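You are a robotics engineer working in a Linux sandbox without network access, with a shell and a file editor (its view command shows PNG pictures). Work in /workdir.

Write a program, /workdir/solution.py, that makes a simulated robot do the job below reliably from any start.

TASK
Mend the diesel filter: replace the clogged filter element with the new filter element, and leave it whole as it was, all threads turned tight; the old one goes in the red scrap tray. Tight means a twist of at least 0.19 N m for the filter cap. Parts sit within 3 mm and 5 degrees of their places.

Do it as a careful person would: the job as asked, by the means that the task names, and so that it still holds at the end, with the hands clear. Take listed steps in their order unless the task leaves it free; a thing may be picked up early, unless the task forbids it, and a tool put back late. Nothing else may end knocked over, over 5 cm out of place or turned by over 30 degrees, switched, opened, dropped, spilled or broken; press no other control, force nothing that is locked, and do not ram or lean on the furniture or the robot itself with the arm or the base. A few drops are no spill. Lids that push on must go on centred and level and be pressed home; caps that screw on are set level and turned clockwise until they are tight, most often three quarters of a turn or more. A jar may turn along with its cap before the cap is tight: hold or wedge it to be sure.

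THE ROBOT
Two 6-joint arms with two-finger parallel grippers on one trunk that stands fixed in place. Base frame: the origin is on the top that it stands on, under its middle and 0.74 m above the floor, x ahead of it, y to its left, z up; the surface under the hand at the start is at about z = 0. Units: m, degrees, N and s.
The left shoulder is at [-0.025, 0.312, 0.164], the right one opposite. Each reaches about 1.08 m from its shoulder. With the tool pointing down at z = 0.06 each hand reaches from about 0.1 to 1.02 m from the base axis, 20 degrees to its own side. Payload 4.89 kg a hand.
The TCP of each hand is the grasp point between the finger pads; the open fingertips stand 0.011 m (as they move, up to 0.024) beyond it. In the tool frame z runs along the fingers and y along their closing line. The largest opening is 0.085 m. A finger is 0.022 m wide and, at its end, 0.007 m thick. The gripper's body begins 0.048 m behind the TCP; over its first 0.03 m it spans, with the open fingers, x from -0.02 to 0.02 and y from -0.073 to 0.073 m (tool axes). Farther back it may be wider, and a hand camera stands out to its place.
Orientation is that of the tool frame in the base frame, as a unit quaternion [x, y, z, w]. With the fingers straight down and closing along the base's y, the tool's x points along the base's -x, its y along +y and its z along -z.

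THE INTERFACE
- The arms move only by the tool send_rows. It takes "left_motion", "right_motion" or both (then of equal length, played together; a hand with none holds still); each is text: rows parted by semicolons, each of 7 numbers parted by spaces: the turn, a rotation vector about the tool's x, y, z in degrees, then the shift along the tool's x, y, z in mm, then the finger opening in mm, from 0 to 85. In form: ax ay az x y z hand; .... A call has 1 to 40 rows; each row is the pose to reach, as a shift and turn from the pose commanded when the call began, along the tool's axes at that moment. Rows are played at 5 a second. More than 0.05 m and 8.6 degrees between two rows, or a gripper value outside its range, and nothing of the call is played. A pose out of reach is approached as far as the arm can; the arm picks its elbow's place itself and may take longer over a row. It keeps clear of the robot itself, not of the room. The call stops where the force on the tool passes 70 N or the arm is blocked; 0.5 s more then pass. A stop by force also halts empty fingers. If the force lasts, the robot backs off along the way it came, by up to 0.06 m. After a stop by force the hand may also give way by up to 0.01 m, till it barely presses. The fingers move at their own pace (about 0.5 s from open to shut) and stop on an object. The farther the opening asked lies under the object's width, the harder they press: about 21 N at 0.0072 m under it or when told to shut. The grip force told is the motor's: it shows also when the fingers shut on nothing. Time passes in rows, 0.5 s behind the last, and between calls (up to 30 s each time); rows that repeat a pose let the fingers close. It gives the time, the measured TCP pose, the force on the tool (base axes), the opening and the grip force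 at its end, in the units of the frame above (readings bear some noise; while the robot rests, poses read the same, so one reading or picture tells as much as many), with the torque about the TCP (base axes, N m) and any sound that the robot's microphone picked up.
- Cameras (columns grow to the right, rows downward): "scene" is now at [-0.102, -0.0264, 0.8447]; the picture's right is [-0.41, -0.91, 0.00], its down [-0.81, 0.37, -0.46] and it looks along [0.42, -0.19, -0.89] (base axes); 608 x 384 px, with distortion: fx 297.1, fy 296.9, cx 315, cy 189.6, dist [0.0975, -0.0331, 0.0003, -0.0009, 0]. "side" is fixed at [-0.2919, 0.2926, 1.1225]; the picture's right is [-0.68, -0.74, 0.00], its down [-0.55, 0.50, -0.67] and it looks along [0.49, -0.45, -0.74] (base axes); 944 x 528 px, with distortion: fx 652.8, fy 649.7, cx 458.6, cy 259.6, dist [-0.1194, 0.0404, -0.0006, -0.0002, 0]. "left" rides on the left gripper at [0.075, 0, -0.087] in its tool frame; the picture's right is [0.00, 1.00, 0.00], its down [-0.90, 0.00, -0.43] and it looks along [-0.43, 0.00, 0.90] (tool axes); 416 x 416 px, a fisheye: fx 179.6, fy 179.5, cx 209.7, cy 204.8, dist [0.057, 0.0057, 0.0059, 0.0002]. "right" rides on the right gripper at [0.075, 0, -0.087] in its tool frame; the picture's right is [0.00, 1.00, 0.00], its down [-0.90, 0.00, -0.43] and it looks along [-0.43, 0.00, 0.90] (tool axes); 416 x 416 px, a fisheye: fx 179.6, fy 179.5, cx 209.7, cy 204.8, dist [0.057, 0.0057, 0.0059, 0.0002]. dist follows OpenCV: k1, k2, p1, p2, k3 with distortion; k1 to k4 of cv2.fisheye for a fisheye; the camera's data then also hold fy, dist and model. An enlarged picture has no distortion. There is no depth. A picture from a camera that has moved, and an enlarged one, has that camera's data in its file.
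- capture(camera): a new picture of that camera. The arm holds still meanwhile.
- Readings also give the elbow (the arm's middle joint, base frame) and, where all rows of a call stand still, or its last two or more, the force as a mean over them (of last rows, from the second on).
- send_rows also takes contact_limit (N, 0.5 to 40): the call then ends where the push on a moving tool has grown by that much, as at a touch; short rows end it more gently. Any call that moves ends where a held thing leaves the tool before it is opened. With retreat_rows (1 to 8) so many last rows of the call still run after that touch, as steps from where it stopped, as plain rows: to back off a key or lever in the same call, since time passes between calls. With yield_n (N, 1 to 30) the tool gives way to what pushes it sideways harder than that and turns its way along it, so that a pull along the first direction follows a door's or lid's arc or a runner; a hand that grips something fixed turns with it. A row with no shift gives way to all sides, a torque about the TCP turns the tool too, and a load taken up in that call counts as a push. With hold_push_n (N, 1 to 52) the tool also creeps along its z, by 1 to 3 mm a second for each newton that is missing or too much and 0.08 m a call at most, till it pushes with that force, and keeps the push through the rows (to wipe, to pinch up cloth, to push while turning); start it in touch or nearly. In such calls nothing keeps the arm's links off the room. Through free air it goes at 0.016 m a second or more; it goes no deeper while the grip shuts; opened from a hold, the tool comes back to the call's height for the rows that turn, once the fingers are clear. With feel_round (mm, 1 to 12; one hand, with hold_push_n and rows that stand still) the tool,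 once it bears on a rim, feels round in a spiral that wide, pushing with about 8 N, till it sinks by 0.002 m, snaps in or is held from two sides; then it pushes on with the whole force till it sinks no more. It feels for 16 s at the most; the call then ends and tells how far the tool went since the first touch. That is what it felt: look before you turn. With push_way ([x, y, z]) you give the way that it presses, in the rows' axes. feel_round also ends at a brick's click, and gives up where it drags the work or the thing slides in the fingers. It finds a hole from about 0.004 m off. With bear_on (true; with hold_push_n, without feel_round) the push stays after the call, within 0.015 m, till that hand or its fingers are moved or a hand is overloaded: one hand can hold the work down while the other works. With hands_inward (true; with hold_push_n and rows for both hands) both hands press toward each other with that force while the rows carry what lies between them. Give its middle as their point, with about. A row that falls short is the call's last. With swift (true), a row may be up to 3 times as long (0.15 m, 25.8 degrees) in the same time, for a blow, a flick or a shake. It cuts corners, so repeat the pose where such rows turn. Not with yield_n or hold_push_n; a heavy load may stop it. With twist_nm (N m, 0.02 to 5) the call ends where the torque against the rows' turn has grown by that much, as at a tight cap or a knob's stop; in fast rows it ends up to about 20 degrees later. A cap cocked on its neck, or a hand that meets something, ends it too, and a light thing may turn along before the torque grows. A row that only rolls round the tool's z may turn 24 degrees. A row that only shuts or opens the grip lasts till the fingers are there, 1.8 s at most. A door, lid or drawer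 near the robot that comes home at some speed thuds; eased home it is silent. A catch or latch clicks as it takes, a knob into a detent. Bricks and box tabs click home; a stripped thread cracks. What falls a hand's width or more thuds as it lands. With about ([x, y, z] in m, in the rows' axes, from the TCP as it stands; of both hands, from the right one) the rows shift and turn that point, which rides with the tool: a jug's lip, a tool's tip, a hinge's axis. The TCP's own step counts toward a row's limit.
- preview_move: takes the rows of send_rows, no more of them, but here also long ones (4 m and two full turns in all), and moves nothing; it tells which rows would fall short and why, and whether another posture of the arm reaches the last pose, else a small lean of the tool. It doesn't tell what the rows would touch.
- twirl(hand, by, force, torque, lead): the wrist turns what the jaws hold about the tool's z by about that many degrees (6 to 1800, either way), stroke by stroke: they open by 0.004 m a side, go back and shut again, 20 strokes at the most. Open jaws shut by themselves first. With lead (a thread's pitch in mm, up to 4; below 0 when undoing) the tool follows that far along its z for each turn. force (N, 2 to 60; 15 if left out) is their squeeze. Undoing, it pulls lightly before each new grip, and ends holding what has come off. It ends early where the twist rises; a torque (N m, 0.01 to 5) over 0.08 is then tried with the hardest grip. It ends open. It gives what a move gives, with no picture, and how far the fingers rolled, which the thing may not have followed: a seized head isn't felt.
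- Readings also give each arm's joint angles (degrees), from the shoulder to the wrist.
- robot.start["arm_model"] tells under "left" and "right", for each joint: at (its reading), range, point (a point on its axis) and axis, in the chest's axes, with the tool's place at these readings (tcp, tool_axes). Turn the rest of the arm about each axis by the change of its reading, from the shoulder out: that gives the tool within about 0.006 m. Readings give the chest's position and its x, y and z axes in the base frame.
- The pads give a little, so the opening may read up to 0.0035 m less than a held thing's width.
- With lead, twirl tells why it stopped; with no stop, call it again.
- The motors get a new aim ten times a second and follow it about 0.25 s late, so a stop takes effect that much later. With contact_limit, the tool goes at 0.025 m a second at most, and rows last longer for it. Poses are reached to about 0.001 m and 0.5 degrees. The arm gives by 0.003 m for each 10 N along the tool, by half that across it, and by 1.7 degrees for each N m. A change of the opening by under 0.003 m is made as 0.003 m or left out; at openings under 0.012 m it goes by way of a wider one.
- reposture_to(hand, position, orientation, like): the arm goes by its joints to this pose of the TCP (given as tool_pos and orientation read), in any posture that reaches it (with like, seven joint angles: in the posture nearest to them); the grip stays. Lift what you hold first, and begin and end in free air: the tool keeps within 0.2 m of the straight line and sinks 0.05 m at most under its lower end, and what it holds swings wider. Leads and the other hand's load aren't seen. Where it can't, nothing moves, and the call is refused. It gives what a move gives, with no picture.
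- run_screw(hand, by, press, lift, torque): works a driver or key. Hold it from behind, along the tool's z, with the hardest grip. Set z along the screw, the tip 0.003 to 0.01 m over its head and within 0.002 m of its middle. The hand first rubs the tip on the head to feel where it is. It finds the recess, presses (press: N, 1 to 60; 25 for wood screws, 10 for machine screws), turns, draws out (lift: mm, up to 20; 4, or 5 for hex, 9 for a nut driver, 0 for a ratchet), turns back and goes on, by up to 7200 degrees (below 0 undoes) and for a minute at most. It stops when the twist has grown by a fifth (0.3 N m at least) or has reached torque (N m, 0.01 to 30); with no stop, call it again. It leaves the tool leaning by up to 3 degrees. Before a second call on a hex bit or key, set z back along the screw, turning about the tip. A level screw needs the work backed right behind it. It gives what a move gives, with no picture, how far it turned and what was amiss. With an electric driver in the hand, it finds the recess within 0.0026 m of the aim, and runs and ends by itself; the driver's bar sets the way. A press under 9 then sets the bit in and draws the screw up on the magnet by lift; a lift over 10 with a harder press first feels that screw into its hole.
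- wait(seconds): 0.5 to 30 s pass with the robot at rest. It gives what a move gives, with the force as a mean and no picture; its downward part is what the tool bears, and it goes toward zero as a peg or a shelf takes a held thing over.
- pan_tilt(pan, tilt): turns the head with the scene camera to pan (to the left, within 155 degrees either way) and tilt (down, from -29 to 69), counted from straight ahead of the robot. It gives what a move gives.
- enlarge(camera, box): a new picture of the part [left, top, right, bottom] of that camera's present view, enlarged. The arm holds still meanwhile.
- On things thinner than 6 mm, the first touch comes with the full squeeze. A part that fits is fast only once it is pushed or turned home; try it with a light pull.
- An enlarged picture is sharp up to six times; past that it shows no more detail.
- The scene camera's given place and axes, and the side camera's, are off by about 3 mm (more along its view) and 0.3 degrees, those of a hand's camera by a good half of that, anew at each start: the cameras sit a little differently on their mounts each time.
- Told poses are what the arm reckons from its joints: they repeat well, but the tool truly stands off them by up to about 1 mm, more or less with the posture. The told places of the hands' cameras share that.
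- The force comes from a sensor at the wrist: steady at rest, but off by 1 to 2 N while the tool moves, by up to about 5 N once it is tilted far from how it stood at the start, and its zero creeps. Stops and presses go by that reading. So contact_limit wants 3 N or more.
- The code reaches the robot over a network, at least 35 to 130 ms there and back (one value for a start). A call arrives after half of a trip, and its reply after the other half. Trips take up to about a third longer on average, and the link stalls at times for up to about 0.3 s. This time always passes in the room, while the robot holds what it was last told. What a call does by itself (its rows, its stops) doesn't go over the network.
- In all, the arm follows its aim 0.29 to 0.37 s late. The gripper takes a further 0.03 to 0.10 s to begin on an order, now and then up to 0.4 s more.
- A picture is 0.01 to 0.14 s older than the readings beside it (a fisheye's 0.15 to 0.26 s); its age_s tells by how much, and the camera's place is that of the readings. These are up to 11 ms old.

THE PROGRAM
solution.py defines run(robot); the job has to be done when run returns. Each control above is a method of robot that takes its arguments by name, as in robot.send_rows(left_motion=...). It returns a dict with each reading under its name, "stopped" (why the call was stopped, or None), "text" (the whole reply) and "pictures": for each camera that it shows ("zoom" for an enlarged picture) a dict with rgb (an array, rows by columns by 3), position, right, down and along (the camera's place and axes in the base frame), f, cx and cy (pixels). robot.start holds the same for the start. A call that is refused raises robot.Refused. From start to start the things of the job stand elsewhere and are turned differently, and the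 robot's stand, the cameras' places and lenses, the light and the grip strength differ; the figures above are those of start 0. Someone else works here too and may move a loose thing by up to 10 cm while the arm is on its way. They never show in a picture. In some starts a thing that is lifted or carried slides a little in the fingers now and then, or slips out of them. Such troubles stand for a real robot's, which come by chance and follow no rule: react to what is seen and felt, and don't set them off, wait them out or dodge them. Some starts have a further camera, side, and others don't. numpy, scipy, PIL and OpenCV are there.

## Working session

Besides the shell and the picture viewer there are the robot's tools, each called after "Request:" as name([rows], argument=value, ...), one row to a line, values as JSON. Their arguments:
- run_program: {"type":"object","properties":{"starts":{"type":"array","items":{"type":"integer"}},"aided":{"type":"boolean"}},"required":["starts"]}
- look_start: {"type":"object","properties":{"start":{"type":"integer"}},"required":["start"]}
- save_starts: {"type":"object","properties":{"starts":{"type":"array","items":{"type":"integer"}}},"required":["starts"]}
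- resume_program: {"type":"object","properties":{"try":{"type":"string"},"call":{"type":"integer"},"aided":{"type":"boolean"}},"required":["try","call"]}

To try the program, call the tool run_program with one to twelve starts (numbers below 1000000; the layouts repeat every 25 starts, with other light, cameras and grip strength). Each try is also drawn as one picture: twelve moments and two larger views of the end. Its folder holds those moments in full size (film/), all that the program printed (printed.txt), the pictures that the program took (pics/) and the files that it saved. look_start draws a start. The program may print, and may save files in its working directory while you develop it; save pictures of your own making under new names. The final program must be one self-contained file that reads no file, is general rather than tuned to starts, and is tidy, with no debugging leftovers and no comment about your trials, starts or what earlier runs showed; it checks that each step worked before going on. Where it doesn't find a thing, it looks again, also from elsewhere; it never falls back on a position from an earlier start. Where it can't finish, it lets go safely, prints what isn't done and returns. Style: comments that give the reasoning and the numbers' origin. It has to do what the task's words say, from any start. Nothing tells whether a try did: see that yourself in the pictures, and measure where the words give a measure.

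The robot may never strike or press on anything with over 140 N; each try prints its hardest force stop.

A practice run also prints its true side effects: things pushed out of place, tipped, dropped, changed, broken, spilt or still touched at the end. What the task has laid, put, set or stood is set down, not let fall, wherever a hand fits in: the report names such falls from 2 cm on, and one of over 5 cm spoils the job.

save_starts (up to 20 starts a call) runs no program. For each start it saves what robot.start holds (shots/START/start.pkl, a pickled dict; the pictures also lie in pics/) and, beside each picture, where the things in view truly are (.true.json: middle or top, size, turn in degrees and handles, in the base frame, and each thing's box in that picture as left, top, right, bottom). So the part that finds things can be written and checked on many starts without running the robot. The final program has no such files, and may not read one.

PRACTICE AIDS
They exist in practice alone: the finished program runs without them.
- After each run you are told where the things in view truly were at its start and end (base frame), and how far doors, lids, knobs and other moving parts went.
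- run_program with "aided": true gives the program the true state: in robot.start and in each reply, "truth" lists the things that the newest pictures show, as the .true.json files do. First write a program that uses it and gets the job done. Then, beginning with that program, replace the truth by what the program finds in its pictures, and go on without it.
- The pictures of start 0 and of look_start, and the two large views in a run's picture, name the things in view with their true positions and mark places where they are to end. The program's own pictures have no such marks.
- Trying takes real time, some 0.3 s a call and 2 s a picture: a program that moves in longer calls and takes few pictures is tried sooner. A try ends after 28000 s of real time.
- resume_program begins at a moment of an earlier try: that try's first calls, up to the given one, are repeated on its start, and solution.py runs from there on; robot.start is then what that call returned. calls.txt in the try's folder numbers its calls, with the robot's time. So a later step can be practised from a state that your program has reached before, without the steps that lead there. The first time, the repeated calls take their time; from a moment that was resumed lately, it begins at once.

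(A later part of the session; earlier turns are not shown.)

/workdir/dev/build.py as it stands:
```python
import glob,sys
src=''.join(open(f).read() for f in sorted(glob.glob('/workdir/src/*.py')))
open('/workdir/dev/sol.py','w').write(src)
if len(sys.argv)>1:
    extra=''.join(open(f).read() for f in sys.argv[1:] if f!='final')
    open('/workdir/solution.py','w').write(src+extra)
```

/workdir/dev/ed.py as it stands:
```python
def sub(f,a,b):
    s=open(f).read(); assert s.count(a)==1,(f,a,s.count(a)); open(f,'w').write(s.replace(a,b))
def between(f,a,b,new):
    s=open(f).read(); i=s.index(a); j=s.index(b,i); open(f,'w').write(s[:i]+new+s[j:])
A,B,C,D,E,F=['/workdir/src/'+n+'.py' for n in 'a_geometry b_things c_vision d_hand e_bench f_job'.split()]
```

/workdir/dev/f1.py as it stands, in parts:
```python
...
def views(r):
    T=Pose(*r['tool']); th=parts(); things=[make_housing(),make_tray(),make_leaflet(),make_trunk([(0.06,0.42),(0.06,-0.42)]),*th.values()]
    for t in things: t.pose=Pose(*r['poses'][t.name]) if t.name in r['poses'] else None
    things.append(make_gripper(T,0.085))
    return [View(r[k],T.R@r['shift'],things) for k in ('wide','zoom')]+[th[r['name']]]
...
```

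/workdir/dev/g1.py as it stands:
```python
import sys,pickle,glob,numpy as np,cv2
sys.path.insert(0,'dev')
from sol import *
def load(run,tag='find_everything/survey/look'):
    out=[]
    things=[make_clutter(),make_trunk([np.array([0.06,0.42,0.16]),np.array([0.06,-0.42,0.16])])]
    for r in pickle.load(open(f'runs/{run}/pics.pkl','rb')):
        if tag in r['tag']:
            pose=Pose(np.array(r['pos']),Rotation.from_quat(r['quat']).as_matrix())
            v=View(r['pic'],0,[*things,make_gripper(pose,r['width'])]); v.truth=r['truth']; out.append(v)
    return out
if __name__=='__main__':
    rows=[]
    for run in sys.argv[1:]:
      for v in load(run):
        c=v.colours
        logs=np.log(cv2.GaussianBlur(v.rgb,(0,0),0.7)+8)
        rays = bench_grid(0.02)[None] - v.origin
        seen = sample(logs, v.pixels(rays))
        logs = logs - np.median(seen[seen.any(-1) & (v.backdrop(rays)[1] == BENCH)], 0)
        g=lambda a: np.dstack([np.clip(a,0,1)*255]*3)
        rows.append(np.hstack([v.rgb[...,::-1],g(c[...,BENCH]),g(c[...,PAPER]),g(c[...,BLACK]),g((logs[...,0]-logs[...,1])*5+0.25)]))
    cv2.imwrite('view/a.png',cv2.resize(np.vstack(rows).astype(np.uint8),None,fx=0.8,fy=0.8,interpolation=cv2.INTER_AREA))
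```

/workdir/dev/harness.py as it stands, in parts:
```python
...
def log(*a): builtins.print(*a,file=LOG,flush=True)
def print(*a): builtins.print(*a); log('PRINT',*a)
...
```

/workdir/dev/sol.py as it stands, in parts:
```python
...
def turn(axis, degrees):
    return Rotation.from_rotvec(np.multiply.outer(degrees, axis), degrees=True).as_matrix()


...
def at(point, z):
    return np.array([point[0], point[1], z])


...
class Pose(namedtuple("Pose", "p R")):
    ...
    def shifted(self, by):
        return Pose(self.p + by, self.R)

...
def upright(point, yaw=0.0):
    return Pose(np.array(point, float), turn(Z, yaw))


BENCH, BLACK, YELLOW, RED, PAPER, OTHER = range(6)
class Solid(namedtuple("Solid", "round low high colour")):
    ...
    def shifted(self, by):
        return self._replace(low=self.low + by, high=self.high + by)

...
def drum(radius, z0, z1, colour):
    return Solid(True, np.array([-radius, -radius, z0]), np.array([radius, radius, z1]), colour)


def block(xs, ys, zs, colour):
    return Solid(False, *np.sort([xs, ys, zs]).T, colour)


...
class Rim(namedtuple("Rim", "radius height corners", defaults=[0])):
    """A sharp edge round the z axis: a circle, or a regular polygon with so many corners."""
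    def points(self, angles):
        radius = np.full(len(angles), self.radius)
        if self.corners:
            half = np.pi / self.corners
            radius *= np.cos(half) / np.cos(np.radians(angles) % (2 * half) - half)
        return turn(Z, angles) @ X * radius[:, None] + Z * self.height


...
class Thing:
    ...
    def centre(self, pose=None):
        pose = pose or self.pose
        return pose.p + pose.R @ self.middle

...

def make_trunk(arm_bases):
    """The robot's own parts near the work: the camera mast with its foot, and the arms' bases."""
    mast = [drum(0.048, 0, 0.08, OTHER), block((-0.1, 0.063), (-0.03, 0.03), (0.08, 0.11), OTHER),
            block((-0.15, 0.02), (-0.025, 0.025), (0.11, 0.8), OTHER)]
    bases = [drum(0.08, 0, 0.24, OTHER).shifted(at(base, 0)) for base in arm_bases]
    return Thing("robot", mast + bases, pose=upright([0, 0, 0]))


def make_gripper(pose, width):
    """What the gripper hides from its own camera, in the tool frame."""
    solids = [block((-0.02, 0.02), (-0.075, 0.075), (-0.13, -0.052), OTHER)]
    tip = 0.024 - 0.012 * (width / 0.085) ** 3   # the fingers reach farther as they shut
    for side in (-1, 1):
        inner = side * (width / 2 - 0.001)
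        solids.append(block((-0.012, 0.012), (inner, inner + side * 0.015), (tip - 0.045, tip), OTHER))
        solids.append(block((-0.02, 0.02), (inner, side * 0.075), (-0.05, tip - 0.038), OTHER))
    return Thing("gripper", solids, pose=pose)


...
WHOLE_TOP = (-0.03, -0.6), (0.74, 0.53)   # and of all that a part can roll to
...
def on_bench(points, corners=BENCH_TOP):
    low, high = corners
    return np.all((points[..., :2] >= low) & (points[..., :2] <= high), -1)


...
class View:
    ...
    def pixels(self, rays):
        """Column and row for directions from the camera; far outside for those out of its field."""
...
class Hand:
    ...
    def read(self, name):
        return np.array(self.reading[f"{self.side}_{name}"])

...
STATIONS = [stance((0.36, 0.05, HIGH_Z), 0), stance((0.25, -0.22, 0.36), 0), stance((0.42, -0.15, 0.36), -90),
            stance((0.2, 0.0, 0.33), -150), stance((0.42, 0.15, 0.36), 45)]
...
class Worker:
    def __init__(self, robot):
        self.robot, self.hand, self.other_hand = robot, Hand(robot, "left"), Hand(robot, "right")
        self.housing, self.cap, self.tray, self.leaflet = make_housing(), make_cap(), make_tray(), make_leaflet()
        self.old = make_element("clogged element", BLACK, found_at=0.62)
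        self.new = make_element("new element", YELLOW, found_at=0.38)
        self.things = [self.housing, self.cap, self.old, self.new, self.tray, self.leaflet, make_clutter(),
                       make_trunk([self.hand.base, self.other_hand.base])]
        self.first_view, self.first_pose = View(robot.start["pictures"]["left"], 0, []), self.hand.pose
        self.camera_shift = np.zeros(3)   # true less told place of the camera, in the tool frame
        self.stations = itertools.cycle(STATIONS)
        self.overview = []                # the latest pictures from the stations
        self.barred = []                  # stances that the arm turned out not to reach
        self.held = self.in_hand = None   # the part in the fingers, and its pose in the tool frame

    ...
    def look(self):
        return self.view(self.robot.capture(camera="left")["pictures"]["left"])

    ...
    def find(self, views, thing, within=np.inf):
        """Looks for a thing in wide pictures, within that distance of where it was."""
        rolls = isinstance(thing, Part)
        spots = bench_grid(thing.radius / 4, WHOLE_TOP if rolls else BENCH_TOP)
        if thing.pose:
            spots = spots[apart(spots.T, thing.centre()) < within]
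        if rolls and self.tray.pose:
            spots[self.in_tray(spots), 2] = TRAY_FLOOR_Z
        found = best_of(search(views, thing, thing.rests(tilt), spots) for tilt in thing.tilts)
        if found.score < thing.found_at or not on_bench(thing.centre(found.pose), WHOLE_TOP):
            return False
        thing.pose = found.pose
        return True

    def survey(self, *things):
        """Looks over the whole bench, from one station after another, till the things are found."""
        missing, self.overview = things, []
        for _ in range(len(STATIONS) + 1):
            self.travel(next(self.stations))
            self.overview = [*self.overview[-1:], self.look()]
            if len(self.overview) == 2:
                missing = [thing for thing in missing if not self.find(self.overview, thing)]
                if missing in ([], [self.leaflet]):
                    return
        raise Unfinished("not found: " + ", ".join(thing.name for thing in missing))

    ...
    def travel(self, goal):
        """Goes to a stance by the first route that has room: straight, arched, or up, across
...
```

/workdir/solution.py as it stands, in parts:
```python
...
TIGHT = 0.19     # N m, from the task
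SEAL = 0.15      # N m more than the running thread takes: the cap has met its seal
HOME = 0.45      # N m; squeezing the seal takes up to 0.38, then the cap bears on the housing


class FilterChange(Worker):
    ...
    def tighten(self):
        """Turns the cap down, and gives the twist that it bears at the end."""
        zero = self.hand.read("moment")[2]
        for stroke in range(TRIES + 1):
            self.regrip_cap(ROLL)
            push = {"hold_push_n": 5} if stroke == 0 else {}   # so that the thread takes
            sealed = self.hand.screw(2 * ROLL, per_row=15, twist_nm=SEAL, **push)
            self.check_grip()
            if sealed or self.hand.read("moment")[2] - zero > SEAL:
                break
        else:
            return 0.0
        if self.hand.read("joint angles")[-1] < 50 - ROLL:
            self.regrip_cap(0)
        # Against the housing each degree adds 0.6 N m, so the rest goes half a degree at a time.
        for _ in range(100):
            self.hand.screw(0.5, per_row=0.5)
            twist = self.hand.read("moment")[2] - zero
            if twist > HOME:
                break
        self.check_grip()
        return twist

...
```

```bash
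cd /workdir && awk '!/SEARCH/ && (!/EDGE/ || / 0\.[7-9][0-9] \[/)' runs/032_start10/log.txt | cut -c1-200 | head -60
```

```text
1 scrap_old_element/locate/hover/travel/go t 153.1 [0.329, -0.1777, 0.135] yaw 96 lean 0.1 j7 150.1 F [0.5, 0.2, -0.1] M 0.01 w 0.0852  
3 scrap_old_element/locate/hover/travel/go t 156.3 [0.3325, -0.1487, 0.1348] yaw 98 lean -0.0 j7 149.6 F [0.4, -0.4, 0.5] M 0.01 w 0.0852  
6 scrap_old_element/locate/hover/travel/go t 162.8 [0.3289, -0.1538, 0.1349] yaw 98 lean 0.1 j7 150.3 F [0.0, 0.7, -0.3] M 0.01 w 0.0852  
9 scrap_old_element/locate/hover/travel/go t 169.2 [0.3313, -0.1519, 0.1357] yaw 98 lean -0.0 j7 149.9 F [0.7, 0.0, 0.6] M 0.01 w 0.0852  
12 scrap_old_element/locate/hover/travel/go t 177.3 [0.3276, -0.1528, 0.1347] yaw 37 lean -0.3 j7 90.0 F [0.6, 0.4, 0.3] M 0.01 w 0.0852  
      EDGE scrap_old_element/locate/measure | clogged element 0.82 [ 0.3321 -0.157   0.0538] tilt 34.0 err [ 2.1  2.  -4.2] true tilt 35 2.2s
15 scrap_old_element/locate/hover/travel/go t 187.1 [0.3323, -0.1574, 0.1351] yaw 98 lean -0.1 j7 150.2 F [-0.4, 0.7, 0.3] M 0.01 w 0.0852  
      EDGE scrap_old_element/locate/measure | clogged element 0.78 [ 0.3304 -0.1575  0.0559] tilt 34.7 err [ 0.4  1.5 -2.1] true tilt 35 2.6s
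      EDGE scrap_old_element/locate/measure | clogged element 0.78 [ 0.3305 -0.1576  0.0562] tilt 34.6 err [ 0.5  1.4 -1.8] true tilt 35 3.2s
      EDGE scrap_old_element/locate/measure | clogged element 0.86 [ 0.3307 -0.1576  0.0542] tilt 33.4 err [ 0.7  1.4 -3.8] true tilt 35 1.5s
19 scrap_old_element/reach_for/travel/go t 218.4 [0.3298, -0.1538, 0.1179] yaw 110 lean -0.1 j7 162.8 F [0.6, -0.4, 1.0] M 0.02 w 0.0852  
20 scrap_old_element/reach_for/feel/go t 221.9 [0.3298, -0.1539, 0.0667] yaw 110 lean 0.1 j7 162.9 F [0.0, 0.0, 0.5] M 0.01 w 0.0852  
21 scrap_old_element/reach_for/grip/grip t 223.6 [0.3297, -0.154, 0.0669] yaw 110 lean 0.1 j7 162.6 F [0.4, -0.3, 1.0] M 0.0 w 0.0499  
22 scrap_old_element/lift/rise/go t 226.5 [0.3296, -0.1541, 0.204] yaw 110 lean -0.1 j7 162.5 F [-0.1, 0.7, -1.1] M 0.0 w 0.0499  
      EDGE scrap_old_element/lift/check_hold/measure | clogged element 0.82 [ 0.332  -0.1569  0.1923] tilt 34.8 err [-0.   2.1 -2.7] true tilt 35 0.6s
24 scrap_old_element/set_aside/put/carry_over/travel/go t 229.7 [0.4515, 0.0564, 0.1688] yaw 112 lean -34.8 j7 153.0 F [-1.2, 0.2, -0.8] M -0.12 w 0.0499  
      EDGE scrap_old_element/set_aside/put/check_hold/measure | clogged element 0.82 [0.452  0.0588 0.1581] tilt 2.0 err [1.  1.8 0.1] true tilt 1 0.9s
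26 scrap_old_element/set_aside/put/travel/go t 231.8 [0.4509, 0.0586, 0.1534] yaw 112 lean -32.8 j7 152.3 F [-0.8, 0.9, -0.8] M -0.05 w 0.0499  
27 scrap_old_element/set_aside/put/feel/go t 235.3 [0.4509, 0.0586, 0.0984] yaw 112 lean -33.0 j7 152.1 F [-0.4, 0.6, -1.2] M -0.02 w 0.0499  
28 scrap_old_element/set_aside/put/feel/go t 238.6 [0.4506, 0.0573, 0.0534] yaw 112 lean -32.3 j7 152.0 F [-0.4, 0.6, -0.9] M -0.04 w 0.0499 stopped in row 14 (left hand): the force on the tool change
29 scrap_old_element/set_aside/put/release/grip t 240.1 [0.4503, 0.0576, 0.0542] yaw 112 lean -32.3 j7 152.0 F [-0.4, 0.5, 0.2] M -0.04 w 0.0848  
30 scrap_old_element/set_aside/put/rise/go t 242.2 [0.4502, 0.0575, 0.1348] yaw 112 lean -32.3 j7 152.0 F [-0.6, 0.4, -0.4] M -0.06 w 0.0848  
31 scrap_old_element/locate/hover/travel/go t 244.2 [0.4501, 0.0587, 0.1355] yaw 112 lean -0.1 j7 140.0 F [0.4, 0.2, -0.1] M 0.0 w 0.0848  
      EDGE scrap_old_element/locate/measure | clogged element 0.82 [0.4508 0.0583 0.0425] tilt 0.0 err [ 0.8  1.3 -0.5] true tilt 0 0.4s
35 scrap_old_element/find_tray/survey/travel/go t 251.5 [0.3601, 0.0497, 0.3795] yaw 0 lean -0.2 j7 34.8 F [0.6, 0.0, -0.2] M -0.01 w 0.0848  
37 scrap_old_element/find_tray/survey/travel/go t 254.3 [0.2485, -0.2198, 0.3589] yaw -0 lean 0.2 j7 61.7 F [0.7, 0.5, 0.3] M 0.01 w 0.0848  
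39 scrap_old_element/reach_for/travel/go t 260.1 [0.4499, 0.0589, 0.1062] yaw 2 lean 0.1 j7 30.0 F [0.1, 0.0, -0.2] M 0.01 w 0.0848  
40 scrap_old_element/reach_for/feel/go t 262.4 [0.4515, 0.0584, 0.0814] yaw 2 lean -0.0 j7 30.2 F [0.5, -0.3, 0.9] M 0.01 w 0.0848  
41 scrap_old_element/reach_for/grip/grip t 264.1 [0.4515, 0.0583, 0.0817] yaw 2 lean -0.0 j7 30.2 F [0.0, -0.4, 1.4] M 0.01 w 0.0496  
42 scrap_old_element/lift/rise/go t 267.0 [0.451, 0.0587, 0.2247] yaw 2 lean 0.0 j7 30.0 F [-0.2, -0.2, -0.6] M -0.01 w 0.0496  
      EDGE scrap_old_element/lift/check_hold/measure | clogged element 0.88 [0.4521 0.0577 0.1826] tilt 0.3 err [ 2.1 -0.3 -2.4] true tilt 0 1.0s
44 scrap_old_element/carry_over/travel/go t 271.4 [0.3467, -0.2743, 0.1843] yaw 2 lean 0.0 j7 59.7 F [0.2, 0.8, -0.8] M -0.01 w 0.0496  
46 scrap_old_element/put/carry_over/travel/go t 274.1 [0.3472, -0.2735, 0.1447] yaw 3 lean -0.3 j7 60.3 F [0.0, 0.6, 0.2] M 0.0 w 0.0496  
      EDGE scrap_old_element/put/check_hold/measure | clogged element 0.86 [ 0.3482 -0.2744  0.1033] tilt 0.6 err [ 2.2 -0.4 -1.7] true tilt 0 0.8s
48 scrap_old_element/put/travel/go t 276.1 [0.3467, -0.2733, 0.1285] yaw 3 lean 0.3 j7 60.1 F [0.3, 0.5, -0.8] M 0.02 w 0.0496  
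49 scrap_old_element/put/feel/go t 279.4 [0.347, -0.2733, 0.0859] yaw 3 lean 0.3 j7 60.1 F [0.0, 0.1, 1.3] M 0.02 w 0.0496 stopped in row 13 (left hand): the force on the tool changed by as much as wa
50 scrap_old_element/put/release/grip t 280.9 [0.347, -0.2733, 0.0859] yaw 3 lean 0.3 j7 60.1 F [-0.2, 0.1, 0.8] M 0.01 w 0.0852  
51 scrap_old_element/put/rise/go t 282.6 [0.3472, -0.2733, 0.139] yaw 3 lean 0.3 j7 60.1 F [0.5, 0.7, -0.4] M 0.0 w 0.0852  
52 scrap_old_element/locate/hover/travel/go t 283.8 [0.3468, -0.2733, 0.1348] yaw 3 lean -0.1 j7 60.2 F [0.4, 0.4, 0.6] M 0.0 w 0.0852  
      EDGE scrap_old_element/locate/measure | clogged element 0.82 [ 0.3464 -0.2742  0.0465] tilt 0.0 err [ 1.4 -1.2 -0.5] true tilt 0 0.4s
```

```bash
cd /workdir && export OMP_NUM_THREADS=1 && PYTHONPATH=dev python3 - <<'EOF'
from ed import *
sub(E,'''        if found.score < thing.found_at or not on_bench(thing.centre(found.pose), WHOLE_TOP):
            return False
        thing.pose = found.pose
        return True
''','''        if found.score >= thing.found_at and on_bench(thing.centre(found.pose), WHOLE_TOP):
            thing.pose = found.pose
            return True
        return False
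''')
sub(E,'''        missing, self.overview = things, []
        for _ in range(len(STATIONS) + 1):
            self.travel(next(self.stations))
            self.overview = [*self.overview[-1:], self.look()]
            if len(self.overview) == 2:
                missing =''','''        missing, views = things, []
        for _ in range(len(STATIONS) + 1):
            self.travel(next(self.stations))
            views.append(self.look())
            if len(views) > 1:
                self.overview = views[-2:]
                missing =''')
EOF
python3 dev/build.py dev/harness.py
```

```text
(no output)
```

Request:
run_program(starts=[43,44,50,51,52,53,54,55,56,57,58,59], aided=true)

```text
start 43: the program ran to its end; ended at 306 s after 163 calls; force stops 0; side effects: none; picture: runs/033_start43/film.png
truly, at the start (base frame, m): new filter element middle [0.072, -0.184, 0.043], turned 148.0 degrees; filter cap middle [0.21, -0.18, 0.111], turned -90.0 degrees; red scrap tray top [0.232, -0.375, 0.004], turned -113.0 degrees; leaflet middle [0.537, -0.264, 0.133], turned -87.0 degrees; sealed diesel additive bottle middle [0.6, -0.68, 0.11], turned -70.0 degrees; scrap tray middle [0.232, -0.375, 0.013], turned -113.0 degrees
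truly, at the end (base frame, m): new filter element middle [0.209, -0.181, 0.073], turned 151.0 degrees; filter cap middle [0.21, -0.18, 0.111], turned 27.0 degrees; clogged filter element middle [0.243, -0.384, 0.047], turned -94.0 degrees; red scrap tray top [0.232, -0.375, 0.004], turned -113.0 degrees
The cap is home, tightened with 0.58 N m.
The filter is mended.

start 44: the program ran to its end; ended at 306 s after 170 calls; force stops 0; side effects: none; picture: runs/033_start44/film.png
truly, at the start (base frame, m): new filter element middle [0.142, -0.037, 0.043], turned -135.0 degrees; filter cap middle [0.31, -0.08, 0.111], turned -90.0 degrees; red scrap tray top [0.387, -0.295, 0.004], turned -58.0 degrees; sealed diesel additive bottle middle [0.7, -0.58, 0.11], turned -70.0 degrees; leaflet middle [0.639, 0.016, 0.133], turned -90.0 degrees
truly, at the end (base frame, m): new filter element middle [0.309, -0.08, 0.073], turned -129.0 degrees; filter cap middle [0.31, -0.08, 0.111], turned 40.0 degrees; clogged filter element middle [0.389, -0.298, 0.047], turned -98.0 degrees; red scrap tray top [0.387, -0.295, 0.004], turned -58.0 degrees; leaflet middle [0.639, 0.016, 0.133], turned -90.0 degrees
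Trying again: the new element is not in the fingers.
The cap is home, tightened with 0.51 N m.
The filter is mended.

start 50: the program ran to its end; ended at 303 s after 159 calls; force stops 0; side effects: none; picture: runs/033_start50/film.png
truly, at the start (base frame, m): new filter element middle [0.268, -0.026, 0.043], turned 129.0 degrees; filter cap middle [0.21, -0.18, 0.111], turned -90.0 degrees; red scrap tray top [0.311, -0.354, 0.004], turned -108.0 degrees; scrap tray middle [0.311, -0.354, 0.013], turned -108.0 degrees; leaflet middle [0.534, -0.264, 0.133], turned -83.0 degrees; sealed diesel additive bottle middle [0.6, -0.68, 0.11], turned -70.0 degrees; leaflet middle [0.841, -0.03, 0.133], turned 90.0 degrees; silicone can middle [0.78, -0.55, 0.108], turned 69.0 degrees
truly, at the end (base frame, m): new filter element middle [0.21, -0.181, 0.073], turned 124.0 degrees; filter cap middle [0.21, -0.18, 0.111], turned 27.0 degrees; clogged filter element middle [0.309, -0.358, 0.047], turned -89.0 degrees; red scrap tray top [0.311, -0.354, 0.004], turned -108.0 degrees
The cap is home, tightened with 0.57 N m.
The filter is mended.

start 51: the program ran to its end; ended at 301 s after 162 calls; force stops 0; side effects: none; picture: runs/033_start51/film.png
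truly, at the start (base frame, m): new filter element middle [0.249, 0.074, 0.043], turned -17.0 degrees; filter cap middle [0.31, -0.08, 0.111], turned -90.0 degrees; red scrap tray top [0.424, -0.291, 0.004], turned -100.0 degrees; leaflet middle [0.617, -0.003, 0.133], turned -88.0 degrees; scrap tray middle [0.424, -0.291, 0.013], turned -100.0 degrees; sealed diesel additive bottle middle [0.7, -0.58, 0.11], turned -70.0 degrees
truly, at the end (base frame, m): new filter element middle [0.31, -0.081, 0.073], turned -15.0 degrees; filter cap middle [0.31, -0.08, 0.111], turned 22.0 degrees; clogged filter element middle [0.424, -0.293, 0.047], turned -94.0 degrees; red scrap tray top [0.424, -0.291, 0.004], turned -100.0 degrees; leaflet middle [0.617, -0.003, 0.133], turned -88.0 degrees
The cap is home, tightened with 0.53 N m.
The filter is mended.

start 52: the program ran to its end; ended at 305 s after 159 calls; force stops 0; side effects: none; picture: runs/033_start52/film.png
truly, at the start (base frame, m): new filter element middle [0.227, -0.024, 0.043], turned -21.0 degrees; filter cap middle [0.31, -0.18, 0.111], turned -90.0 degrees; red scrap tray top [0.301, -0.402, 0.004], turned -58.0 degrees; leaflet middle [0.588, -0.252, 0.133], turned -71.0 degrees; sealed diesel additive bottle middle [0.7, -0.68, 0.11], turned -70.0 degrees
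truly, at the end (base frame, m): new filter element middle [0.31, -0.181, 0.073], turned -24.0 degrees; filter cap middle [0.31, -0.18, 0.111], turned 29.0 degrees; clogged filter element middle [0.302, -0.407, 0.047], turned -99.0 degrees; red scrap tray top [0.301, -0.402, 0.004], turned -58.0 degrees
The cap is home, tightened with 0.63 N m.
The filter is mended.

start 53: the program ran to its end; ended at 312 s after 159 calls; force stops 0; side effects: none; picture: runs/033_start53/film.png
truly, at the start (base frame, m): new filter element middle [0.248, -0.046, 0.043], turned -21.0 degrees; filter cap middle [0.31, -0.18, 0.111], turned -90.0 degrees; red scrap tray top [0.392, -0.386, 0.004], turned -111.0 degrees; scrap tray middle [0.392, -0.386, 0.013], turned -111.0 degrees; leaflet middle [0.604, -0.23, 0.133], turned -88.0 degrees; sealed diesel additive bottle middle [0.7, -0.68, 0.11], turned -70.0 degrees
truly, at the end (base frame, m): new filter element middle [0.31, -0.18, 0.073], turned -24.0 degrees; filter cap middle [0.31, -0.18, 0.111], turned 28.0 degrees; clogged filter element middle [0.393, -0.388, 0.047], turned -94.0 degrees; red scrap tray top [0.392, -0.386, 0.004], turned -111.0 degrees
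The cap is home, tightened with 0.67 N m.
The filter is mended.

start 54: the program ran to its end; ended at 311 s after 163 calls; force stops 0; side effects: none; picture: runs/033_start54/film.png
truly, at the start (base frame, m): new filter element middle [0.237, 0.093, 0.043], turned -14.0 degrees; filter cap middle [0.31, -0.18, 0.111], turned -90.0 degrees; red scrap tray top [0.336, -0.394, 0.004], turned -56.0 degrees; scrap tray middle [0.336, -0.394, 0.013], turned -56.0 degrees; leaflet middle [0.556, -0.277, 0.133], turned -86.0 degrees
truly, at the end (base frame, m): new filter element middle [0.31, -0.181, 0.073], turned -10.0 degrees; filter cap middle [0.31, -0.18, 0.111], turned 28.0 degrees; clogged filter element middle [0.336, -0.396, 0.047], turned -97.0 degrees; red scrap tray top [0.336, -0.394, 0.004], turned -56.0 degrees
The cap is home, tightened with 0.75 N m.
The filter is mended.

start 55: the program ran to its end; ended at 322 s after 162 calls; force stops 0; side effects: none; picture: runs/033_start55/film.png
truly, at the start (base frame, m): new filter element middle [0.089, -0.033, 0.043], turned -173.0 degrees; filter cap middle [0.31, -0.08, 0.111], turned -90.0 degrees; red scrap tray top [0.209, -0.284, 0.004], turned -82.0 degrees; leaflet middle [0.598, -0.06, 0.133], turned -100.0 degrees; sealed diesel additive bottle middle [0.7, -0.58, 0.11], turned -70.0 degrees; scrap tray middle [0.209, -0.284, 0.013], turned -82.0 degrees
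truly, at the end (base frame, m): new filter element middle [0.311, -0.08, 0.073], turned -174.0 degrees; filter cap middle [0.31, -0.08, 0.111], turned 38.0 degrees; clogged filter element middle [0.208, -0.286, 0.047], turned -108.0 degrees; red scrap tray top [0.209, -0.284, 0.004], turned -82.0 degrees; leaflet middle [0.598, -0.06, 0.133], turned -100.0 degrees
The cap is home, tightened with 0.53 N m.
The filter is mended.

start 56: the program ran to its end; ended at 302 s after 162 calls; force stops 0; side effects: none; picture: runs/033_start56/film.png
truly, at the start (base frame, m): new filter element middle [0.159, -0.069, 0.043], turned -126.0 degrees; filter cap middle [0.26, -0.13, 0.111], turned -90.0 degrees; red scrap tray top [0.331, -0.33, 0.004], turned -78.0 degrees; sealed diesel additive bottle middle [0.65, -0.63, 0.11], turned -70.0 degrees; leaflet middle [0.565, -0.252, 0.133], turned -80.0 degrees; scrap tray middle [0.331, -0.33, 0.013], turned -78.0 degrees; silicone can middle [0.83, -0.5, 0.108], turned 69.0 degrees
truly, at the end (base frame, m): new filter element middle [0.26, -0.131, 0.073], turned -130.0 degrees; filter cap middle [0.26, -0.13, 0.111], turned 29.0 degrees; clogged filter element middle [0.332, -0.333, 0.047], turned -94.0 degrees; red scrap tray top [0.331, -0.33, 0.004], turned -78.0 degrees
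The cap is home, tightened with 0.95 N m.
The filter is mended.

start 57: the program ran to its end; ended at 312 s after 168 calls; force stops 0; side effects: none; picture: runs/033_start57/film.png
truly, at the start (base frame, m): new filter element middle [0.222, -0.002, 0.043], turned 50.0 degrees; filter cap middle [0.21, -0.18, 0.111], turned -90.0 degrees; red scrap tray top [0.305, -0.368, 0.004], turned -69.0 degrees; sealed diesel additive bottle middle [0.6, -0.68, 0.11], turned -70.0 degrees; leaflet middle [0.529, -0.262, 0.133], turned -84.0 degrees
truly, at the end (base frame, m): new filter element middle [0.21, -0.181, 0.073], turned 52.0 degrees; filter cap middle [0.21, -0.18, 0.111], turned 29.0 degrees; clogged filter element middle [0.305, -0.372, 0.047], turned -90.0 degrees; red scrap tray top [0.305, -0.368, 0.004], turned -69.0 degrees
Trying again: the new element is not in the fingers.
The cap is home, tightened with 0.60 N m.
The filter is mended.

start 58: the program ran to its end; ended at 308 s after 159 calls; force stops 0; side effects: none; picture: runs/033_start58/film.png
truly, at the start (base frame, m): new filter element middle [0.237, -0.046, 0.043], turned 90.0 degrees; filter cap middle [0.31, -0.18, 0.111], turned -90.0 degrees; red scrap tray top [0.359, -0.363, 0.004], turned -103.0 degrees; sealed diesel additive bottle middle [0.7, -0.68, 0.11], turned -70.0 degrees; scrap tray middle [0.359, -0.363, 0.013], turned -103.0 degrees; leaflet middle [0.605, -0.224, 0.133], turned -83.0 degrees
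truly, at the end (base frame, m): new filter element middle [0.31, -0.181, 0.073], turned 89.0 degrees; filter cap middle [0.31, -0.18, 0.111], turned 28.0 degrees; clogged filter element middle [0.36, -0.367, 0.047], turned -95.0 degrees; red scrap tray top [0.359, -0.363, 0.004], turned -103.0 degrees
The cap is home, tightened with 0.60 N m.
The filter is mended.

start 59: the program ran to its end; ended at 352 s after 180 calls; force stops 0; side effects: none; picture: runs/033_start59/film.png
truly, at the start (base frame, m): new filter element middle [0.243, -0.046, 0.043], turned 33.0 degrees; filter cap middle [0.31, -0.18, 0.111], turned -90.0 degrees; red scrap tray top [0.225, -0.421, 0.004], turned -86.0 degrees; leaflet middle [0.608, -0.273, 0.133], turned -89.0 degrees; sealed diesel additive bottle middle [0.7, -0.68, 0.11], turned -70.0 degrees; scrap tray middle [0.225, -0.421, 0.013], turned -86.0 degrees
truly, at the end (base frame, m): new filter element middle [0.31, -0.18, 0.073], turned 31.0 degrees; filter cap middle [0.31, -0.18, 0.111], turned 29.0 degrees; clogged filter element middle [0.238, -0.417, 0.047], turned -126.0 degrees; red scrap tray top [0.225, -0.421, 0.004], turned -86.0 degrees
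Trying again: the arm did not arrive (it fell short).
The cap is home, tightened with 0.48 N m.
The filter is mended.
```

```bash
cd /workdir && export OMP_NUM_THREADS=1 && cat > dev/tw.py <<'EOF'
import glob,re,numpy as np,cv2
im=np.full((520,1000,3),255,np.uint8); rng=np.random.default_rng(0); st=[]
P=lambda a,m:(int(900+a*45),int(420-m*400))
for m in (0,0.19,0.3,0.45,1): cv2.line(im,P(-20,m),P(2,m),(0,0,0),1); cv2.putText(im,str(m),P(0.8,m+.01),0,0.5,(0,0,0))
for f in sorted(glob.glob('runs/0*/log.txt')):
    if int(f[5:8])<17: continue
    L=open(f).read().split('\n'); seq=[];zero=None;prev=None
    for l in L:
        m=re.match(r'\d+ (\S+) .*j7 (\S+) F .* M (\S+) w',l)
        if not m: continue
        if 'tighten' in m.group(1) and zero is None: zero=prev
        prev=float(m.group(3))
        if m.group(1).endswith('tighten/screw'): seq.append((float(m.group(2)),prev-zero))
    if len(seq)<10: continue
    s=np.array(seq[5:]); s[:,0]=s[-1,0]-s[:,0]
    cv2.polylines(im,[np.array([P(*q) for q in s])],False,[int(c) for c in rng.integers(0,220,3)],1)
    pl=s[(s[:,0]>-6)&(s[:,0]<-1),1]
    st.append((round(np.median(pl),3),round(pl.max(),3),round(s[np.argmax(s[:,1]>0.32),0],1),len(seq),f[5:-8]))
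st.sort(); print(len(st)); print(*st[:6],*st[-4:],sep='\n'); print(np.percentile([q[2] for q in st],[0,5,50,95,100]))
cv2.imwrite('view/a.png',im)
EOF
python3 dev/tw.py
```

```text
79
(np.float64(0.21), np.float64(0.38), np.float64(-2.5), 35, '029_start18')
(np.float64(0.33), np.float64(0.33), np.float64(-3.8), 35, '025_start0')
(np.float64(0.33), np.float64(0.34), np.float64(-7.5), 39, '031_start13')
(np.float64(0.33), np.float64(0.34), np.float64(-5.0), 37, '031_start14')
(np.float64(0.335), np.float64(0.35), np.float64(-5.8), 37, '027_start40')
(np.float64(0.335), np.float64(0.36), np.float64(-7.8), 37, '027_start34')
(np.float64(0.37), np.float64(0.39), np.float64(-9.6), 42, '028_start12')
(np.float64(0.375), np.float64(0.4), np.float64(-9.3), 34, '023_start11')
(np.float64(0.38), np.float64(0.4), np.float64(-10.2), 38, '028_start0')
(np.float64(0.38), np.float64(0.41), np.float64(-8.5), 39, '027_start35')
[-10.2   -9.51  -8.    -5.98  -2.5 ]
```

View /workdir/view/a.png

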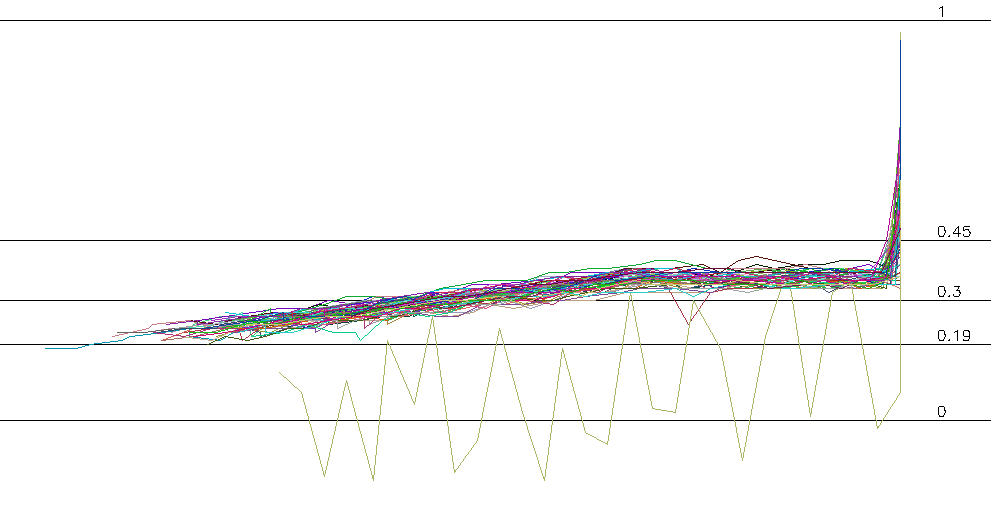

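```bash
cd /workdir && export OMP_NUM_THREADS=1 && PYTHONPATH=dev python3 - <<'EOF'
from ed import *
sub(F,'''HOME = 0.45      # N m; squeezing the seal takes up to 0.38, then the cap bears on the housing
''','''SNUG = 0.32      # N m, well over TIGHT: the seal is fully squeezed at about 0.35
''')
sub(F,'''        # Against the housing each degree adds 0.6 N m, so the rest goes half a degree at a time.
''','''        # The rest goes half a degree at a time: a few degrees beyond snug the cap bears on the
        # housing, where each further one would add 0.6 N m.
''')
sub(F,'if twist > HOME:','if twist > SNUG:')
EOF
python3 dev/build.py final; awk 'length>120{print FILENAME": "FNR": "length}' solution.py; python3 - <<'EOF'
import ast,re,collections
s=open('solution.py').read(); t=ast.parse(s)
names=collections.Counter(re.findall(r'[A-Za-z_]\w*',re.sub(r'""".*?"""|#[^\n]*','',s,flags=re.S)))
defs=set()
for n in ast.walk(t):
    if isinstance(n,(ast.FunctionDef,ast.ClassDef)): defs.add(n.name)
    if isinstance(n,ast.Name) and isinstance(n.ctx,ast.Store): defs.add(n.id)
    if isinstance(n,ast.alias): defs.add(n.asname or n.name)
    if isinstance(n,ast.arg): defs.add(n.arg)
print([d for d in defs if names[d]<2])
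for f in ast.walk(t):
    if isinstance(f,ast.FunctionDef):
        st={n.id for n in ast.walk(f) if isinstance(n,ast.Name) and isinstance(n.ctx,ast.Store)}|{a.arg for a in f.args.args}
        ld={n.id for n in ast.walk(f) if isinstance(n,ast.Name) and isinstance(n.ctx,ast.Load)}
        if st-ld-{'_','self'}: print(f.name,st-ld-{'_','self'})
EOF
wc -l solution.py; grep -B8 -A14 "fell short" runs/033_start59/log.txt | grep -v "SEARCH\|EDGE" | cut -c1-170
```

```text
['run', '__matmul__', '__post_init__']
1250 solution.py
53 scrap_old_element/reach_for/travel/go t 122.7 [0.3106, -0.1803, 0.1384] yaw 94 lean 0.2 j7 149.8 F [-0.2, 0.1, 0.4] M 0.01 w 0.0852  
54 scrap_old_element/reach_for/feel/go t 125.0 [0.3099, -0.1801, 0.1119] yaw 94 lean 0.2 j7 149.9 F [-0.5, 0.0, 0.6] M 0.02 w 0.0852  
55 scrap_old_element/reach_for/grip/grip t 126.7 [0.3098, -0.18, 0.1124] yaw 94 lean 0.3 j7 149.9 F [-0.9, 0.5, 1.6] M 0.01 w 0.0496  
56 scrap_old_element/lift/rise/go t 129.2 [0.3096, -0.1802, 0.2236] yaw 94 lean 0.2 j7 149.9 F [-0.1, -0.3, -1.2] M -0.01 w 0.0496  
58 scrap_old_element/carry_over/travel/go t 133.0 [0.2345, -0.4203, 0.1814] yaw 51 lean 1.0 j7 120.0 F [-0.2, 0.2, -0.7] M 0.01 w 0.0496  
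60 scrap_old_element/put/carry_over/travel/go t 135.7 [0.2337, -0.4231, 0.1548] yaw 51 lean 0.9 j7 119.7 F [-0.3, -0.4, -0.4] M 0.03 w 0.0496  
PRINT Trying again: the arm did not arrive (it fell short).
61 let_go/set_aside/put/carry_over/travel/go t 139.0 [0.2506, -0.1067, 0.1969] yaw 51 lean 0.9 j7 106.4 F [-0.5, -0.6, -1.0] M 0.01 w 0.0496  
62 let_go/set_aside/put/carry_over/travel/go t 142.1 [0.3903, 0.2096, 0.1976] yaw 47 lean 0.9 j7 59.4 F [-0.4, -0.7, -0.6] M 0.01 w 0.0496  
64 let_go/set_aside/put/travel/go t 144.0 [0.3902, 0.2109, 0.1815] yaw 47 lean 0.9 j7 59.2 F [-0.5, -0.1, -0.5] M 0.01 w 0.0496  
65 let_go/set_aside/put/feel/go t 147.5 [0.3904, 0.21, 0.1273] yaw 47 lean 0.9 j7 59.3 F [-0.3, -0.3, -0.3] M 0.03 w 0.0496  
66 let_go/set_aside/put/feel/go t 150.9 [0.3905, 0.211, 0.0828] yaw 48 lean 1.0 j7 59.6 F [-0.3, -0.1, 0.9] M 0.02 w 0.0496 stopped in row 14 (left hand): the force on th
67 let_go/set_aside/put/release/grip t 152.6 [0.3905, 0.211, 0.0827] yaw 48 lean 1.0 j7 59.6 F [-0.1, -0.3, 0.4] M 0.02 w 0.0852  
68 let_go/set_aside/put/rise/go t 154.3 [0.3901, 0.211, 0.1349] yaw 48 lean 1.0 j7 59.6 F [0.0, 0.0, -0.2] M -0.01 w 0.0852  
69 let_go/release/grip t 155.6 [0.3901, 0.211, 0.1348] yaw 48 lean 1.0 j7 59.6 F [-0.3, -0.2, -0.4] M -0.01 w 0.0852  
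70 let_go/rise/go t 157.6 [0.39, 0.2111, 0.1997] yaw 48 lean 0.9 j7 59.5 F [-0.1, -0.2, -0.4] M -0.01 w 0.0852  
71 scrap_old_element/locate/hover/travel/go t 158.9 [0.3894, 0.2105, 0.1355] yaw 48 lean 0.4 j7 60.0 F [-0.2, 0.0, 0.6] M 0.02 w 0.0852  
```

```bash
cd /workdir && export OMP_NUM_THREADS=1 && PYTHONPATH=dev python3 - <<'EOF'
from ed import *
between(B,'def make_trunk(arm_bases):','def make_gripper(','''def make_trunk(left_base, right_base):
    """The robot's own parts near the work: the camera mast with its foot, the arms' bases, and the
    right upper arm, which stands 0.134 m beside its base once that arm is swung aside."""
    mast = [drum(0.048, 0, 0.08, OTHER), block((-0.1, 0.063), (-0.03, 0.03), (0.08, 0.11), OTHER),
            block((-0.15, 0.02), (-0.025, 0.025), (0.11, 0.8), OTHER)]
    bases = [drum(0.08, 0, 0.24, OTHER).shifted(at(base, 0)) for base in (left_base, right_base)]
    upper_arm = drum(0.075, 0.1, 0.65, OTHER).shifted(at(right_base, 0) + turn(Z, -66) @ X * 0.134)
    return Thing("robot", [*mast, *bases, upper_arm], pose=upright([0, 0, 0]))


''')
sub(E,'make_trunk([self.hand.base, self.other_hand.base])]','make_trunk(self.hand.base, self.other_hand.base)]')
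EOF
python3 dev/build.py dev/harness.py; sed -i 's/make_trunk(\[np.array(\[0.06,0.42,0.16\]),np.array(\[0.06,-0.42,0.16\])\])/make_trunk(np.array([0.06,0.42,0.16]),np.array([0.06,-0.42,0.16]))/' dev/g1.py; cat > dev/g4.py <<'EOF'
import sys; sys.path.insert(0,'dev')
from g1 import *
ims=[]
for v in load('033_start59','survey/look')[:4]:
    im=np.ascontiguousarray(v.rgb[...,::-1].astype(np.uint8)); s=v.things[1].solids[-1]; c=(s.low+s.high)/2
    for z in np.arange(0.1,0.4,0.05):
        for p in v.pixels(Rim(0.075,z).points(np.arange(0,360,10))+at(c,0)-v.origin): cv2.circle(im,tuple(int(q) for q in p),1,(0,0,255),-1)
    ims.append(im)
cv2.imwrite('view/a.png',np.hstack(ims))
EOF
python3 dev/g4.py
```

```text
(no output)
```

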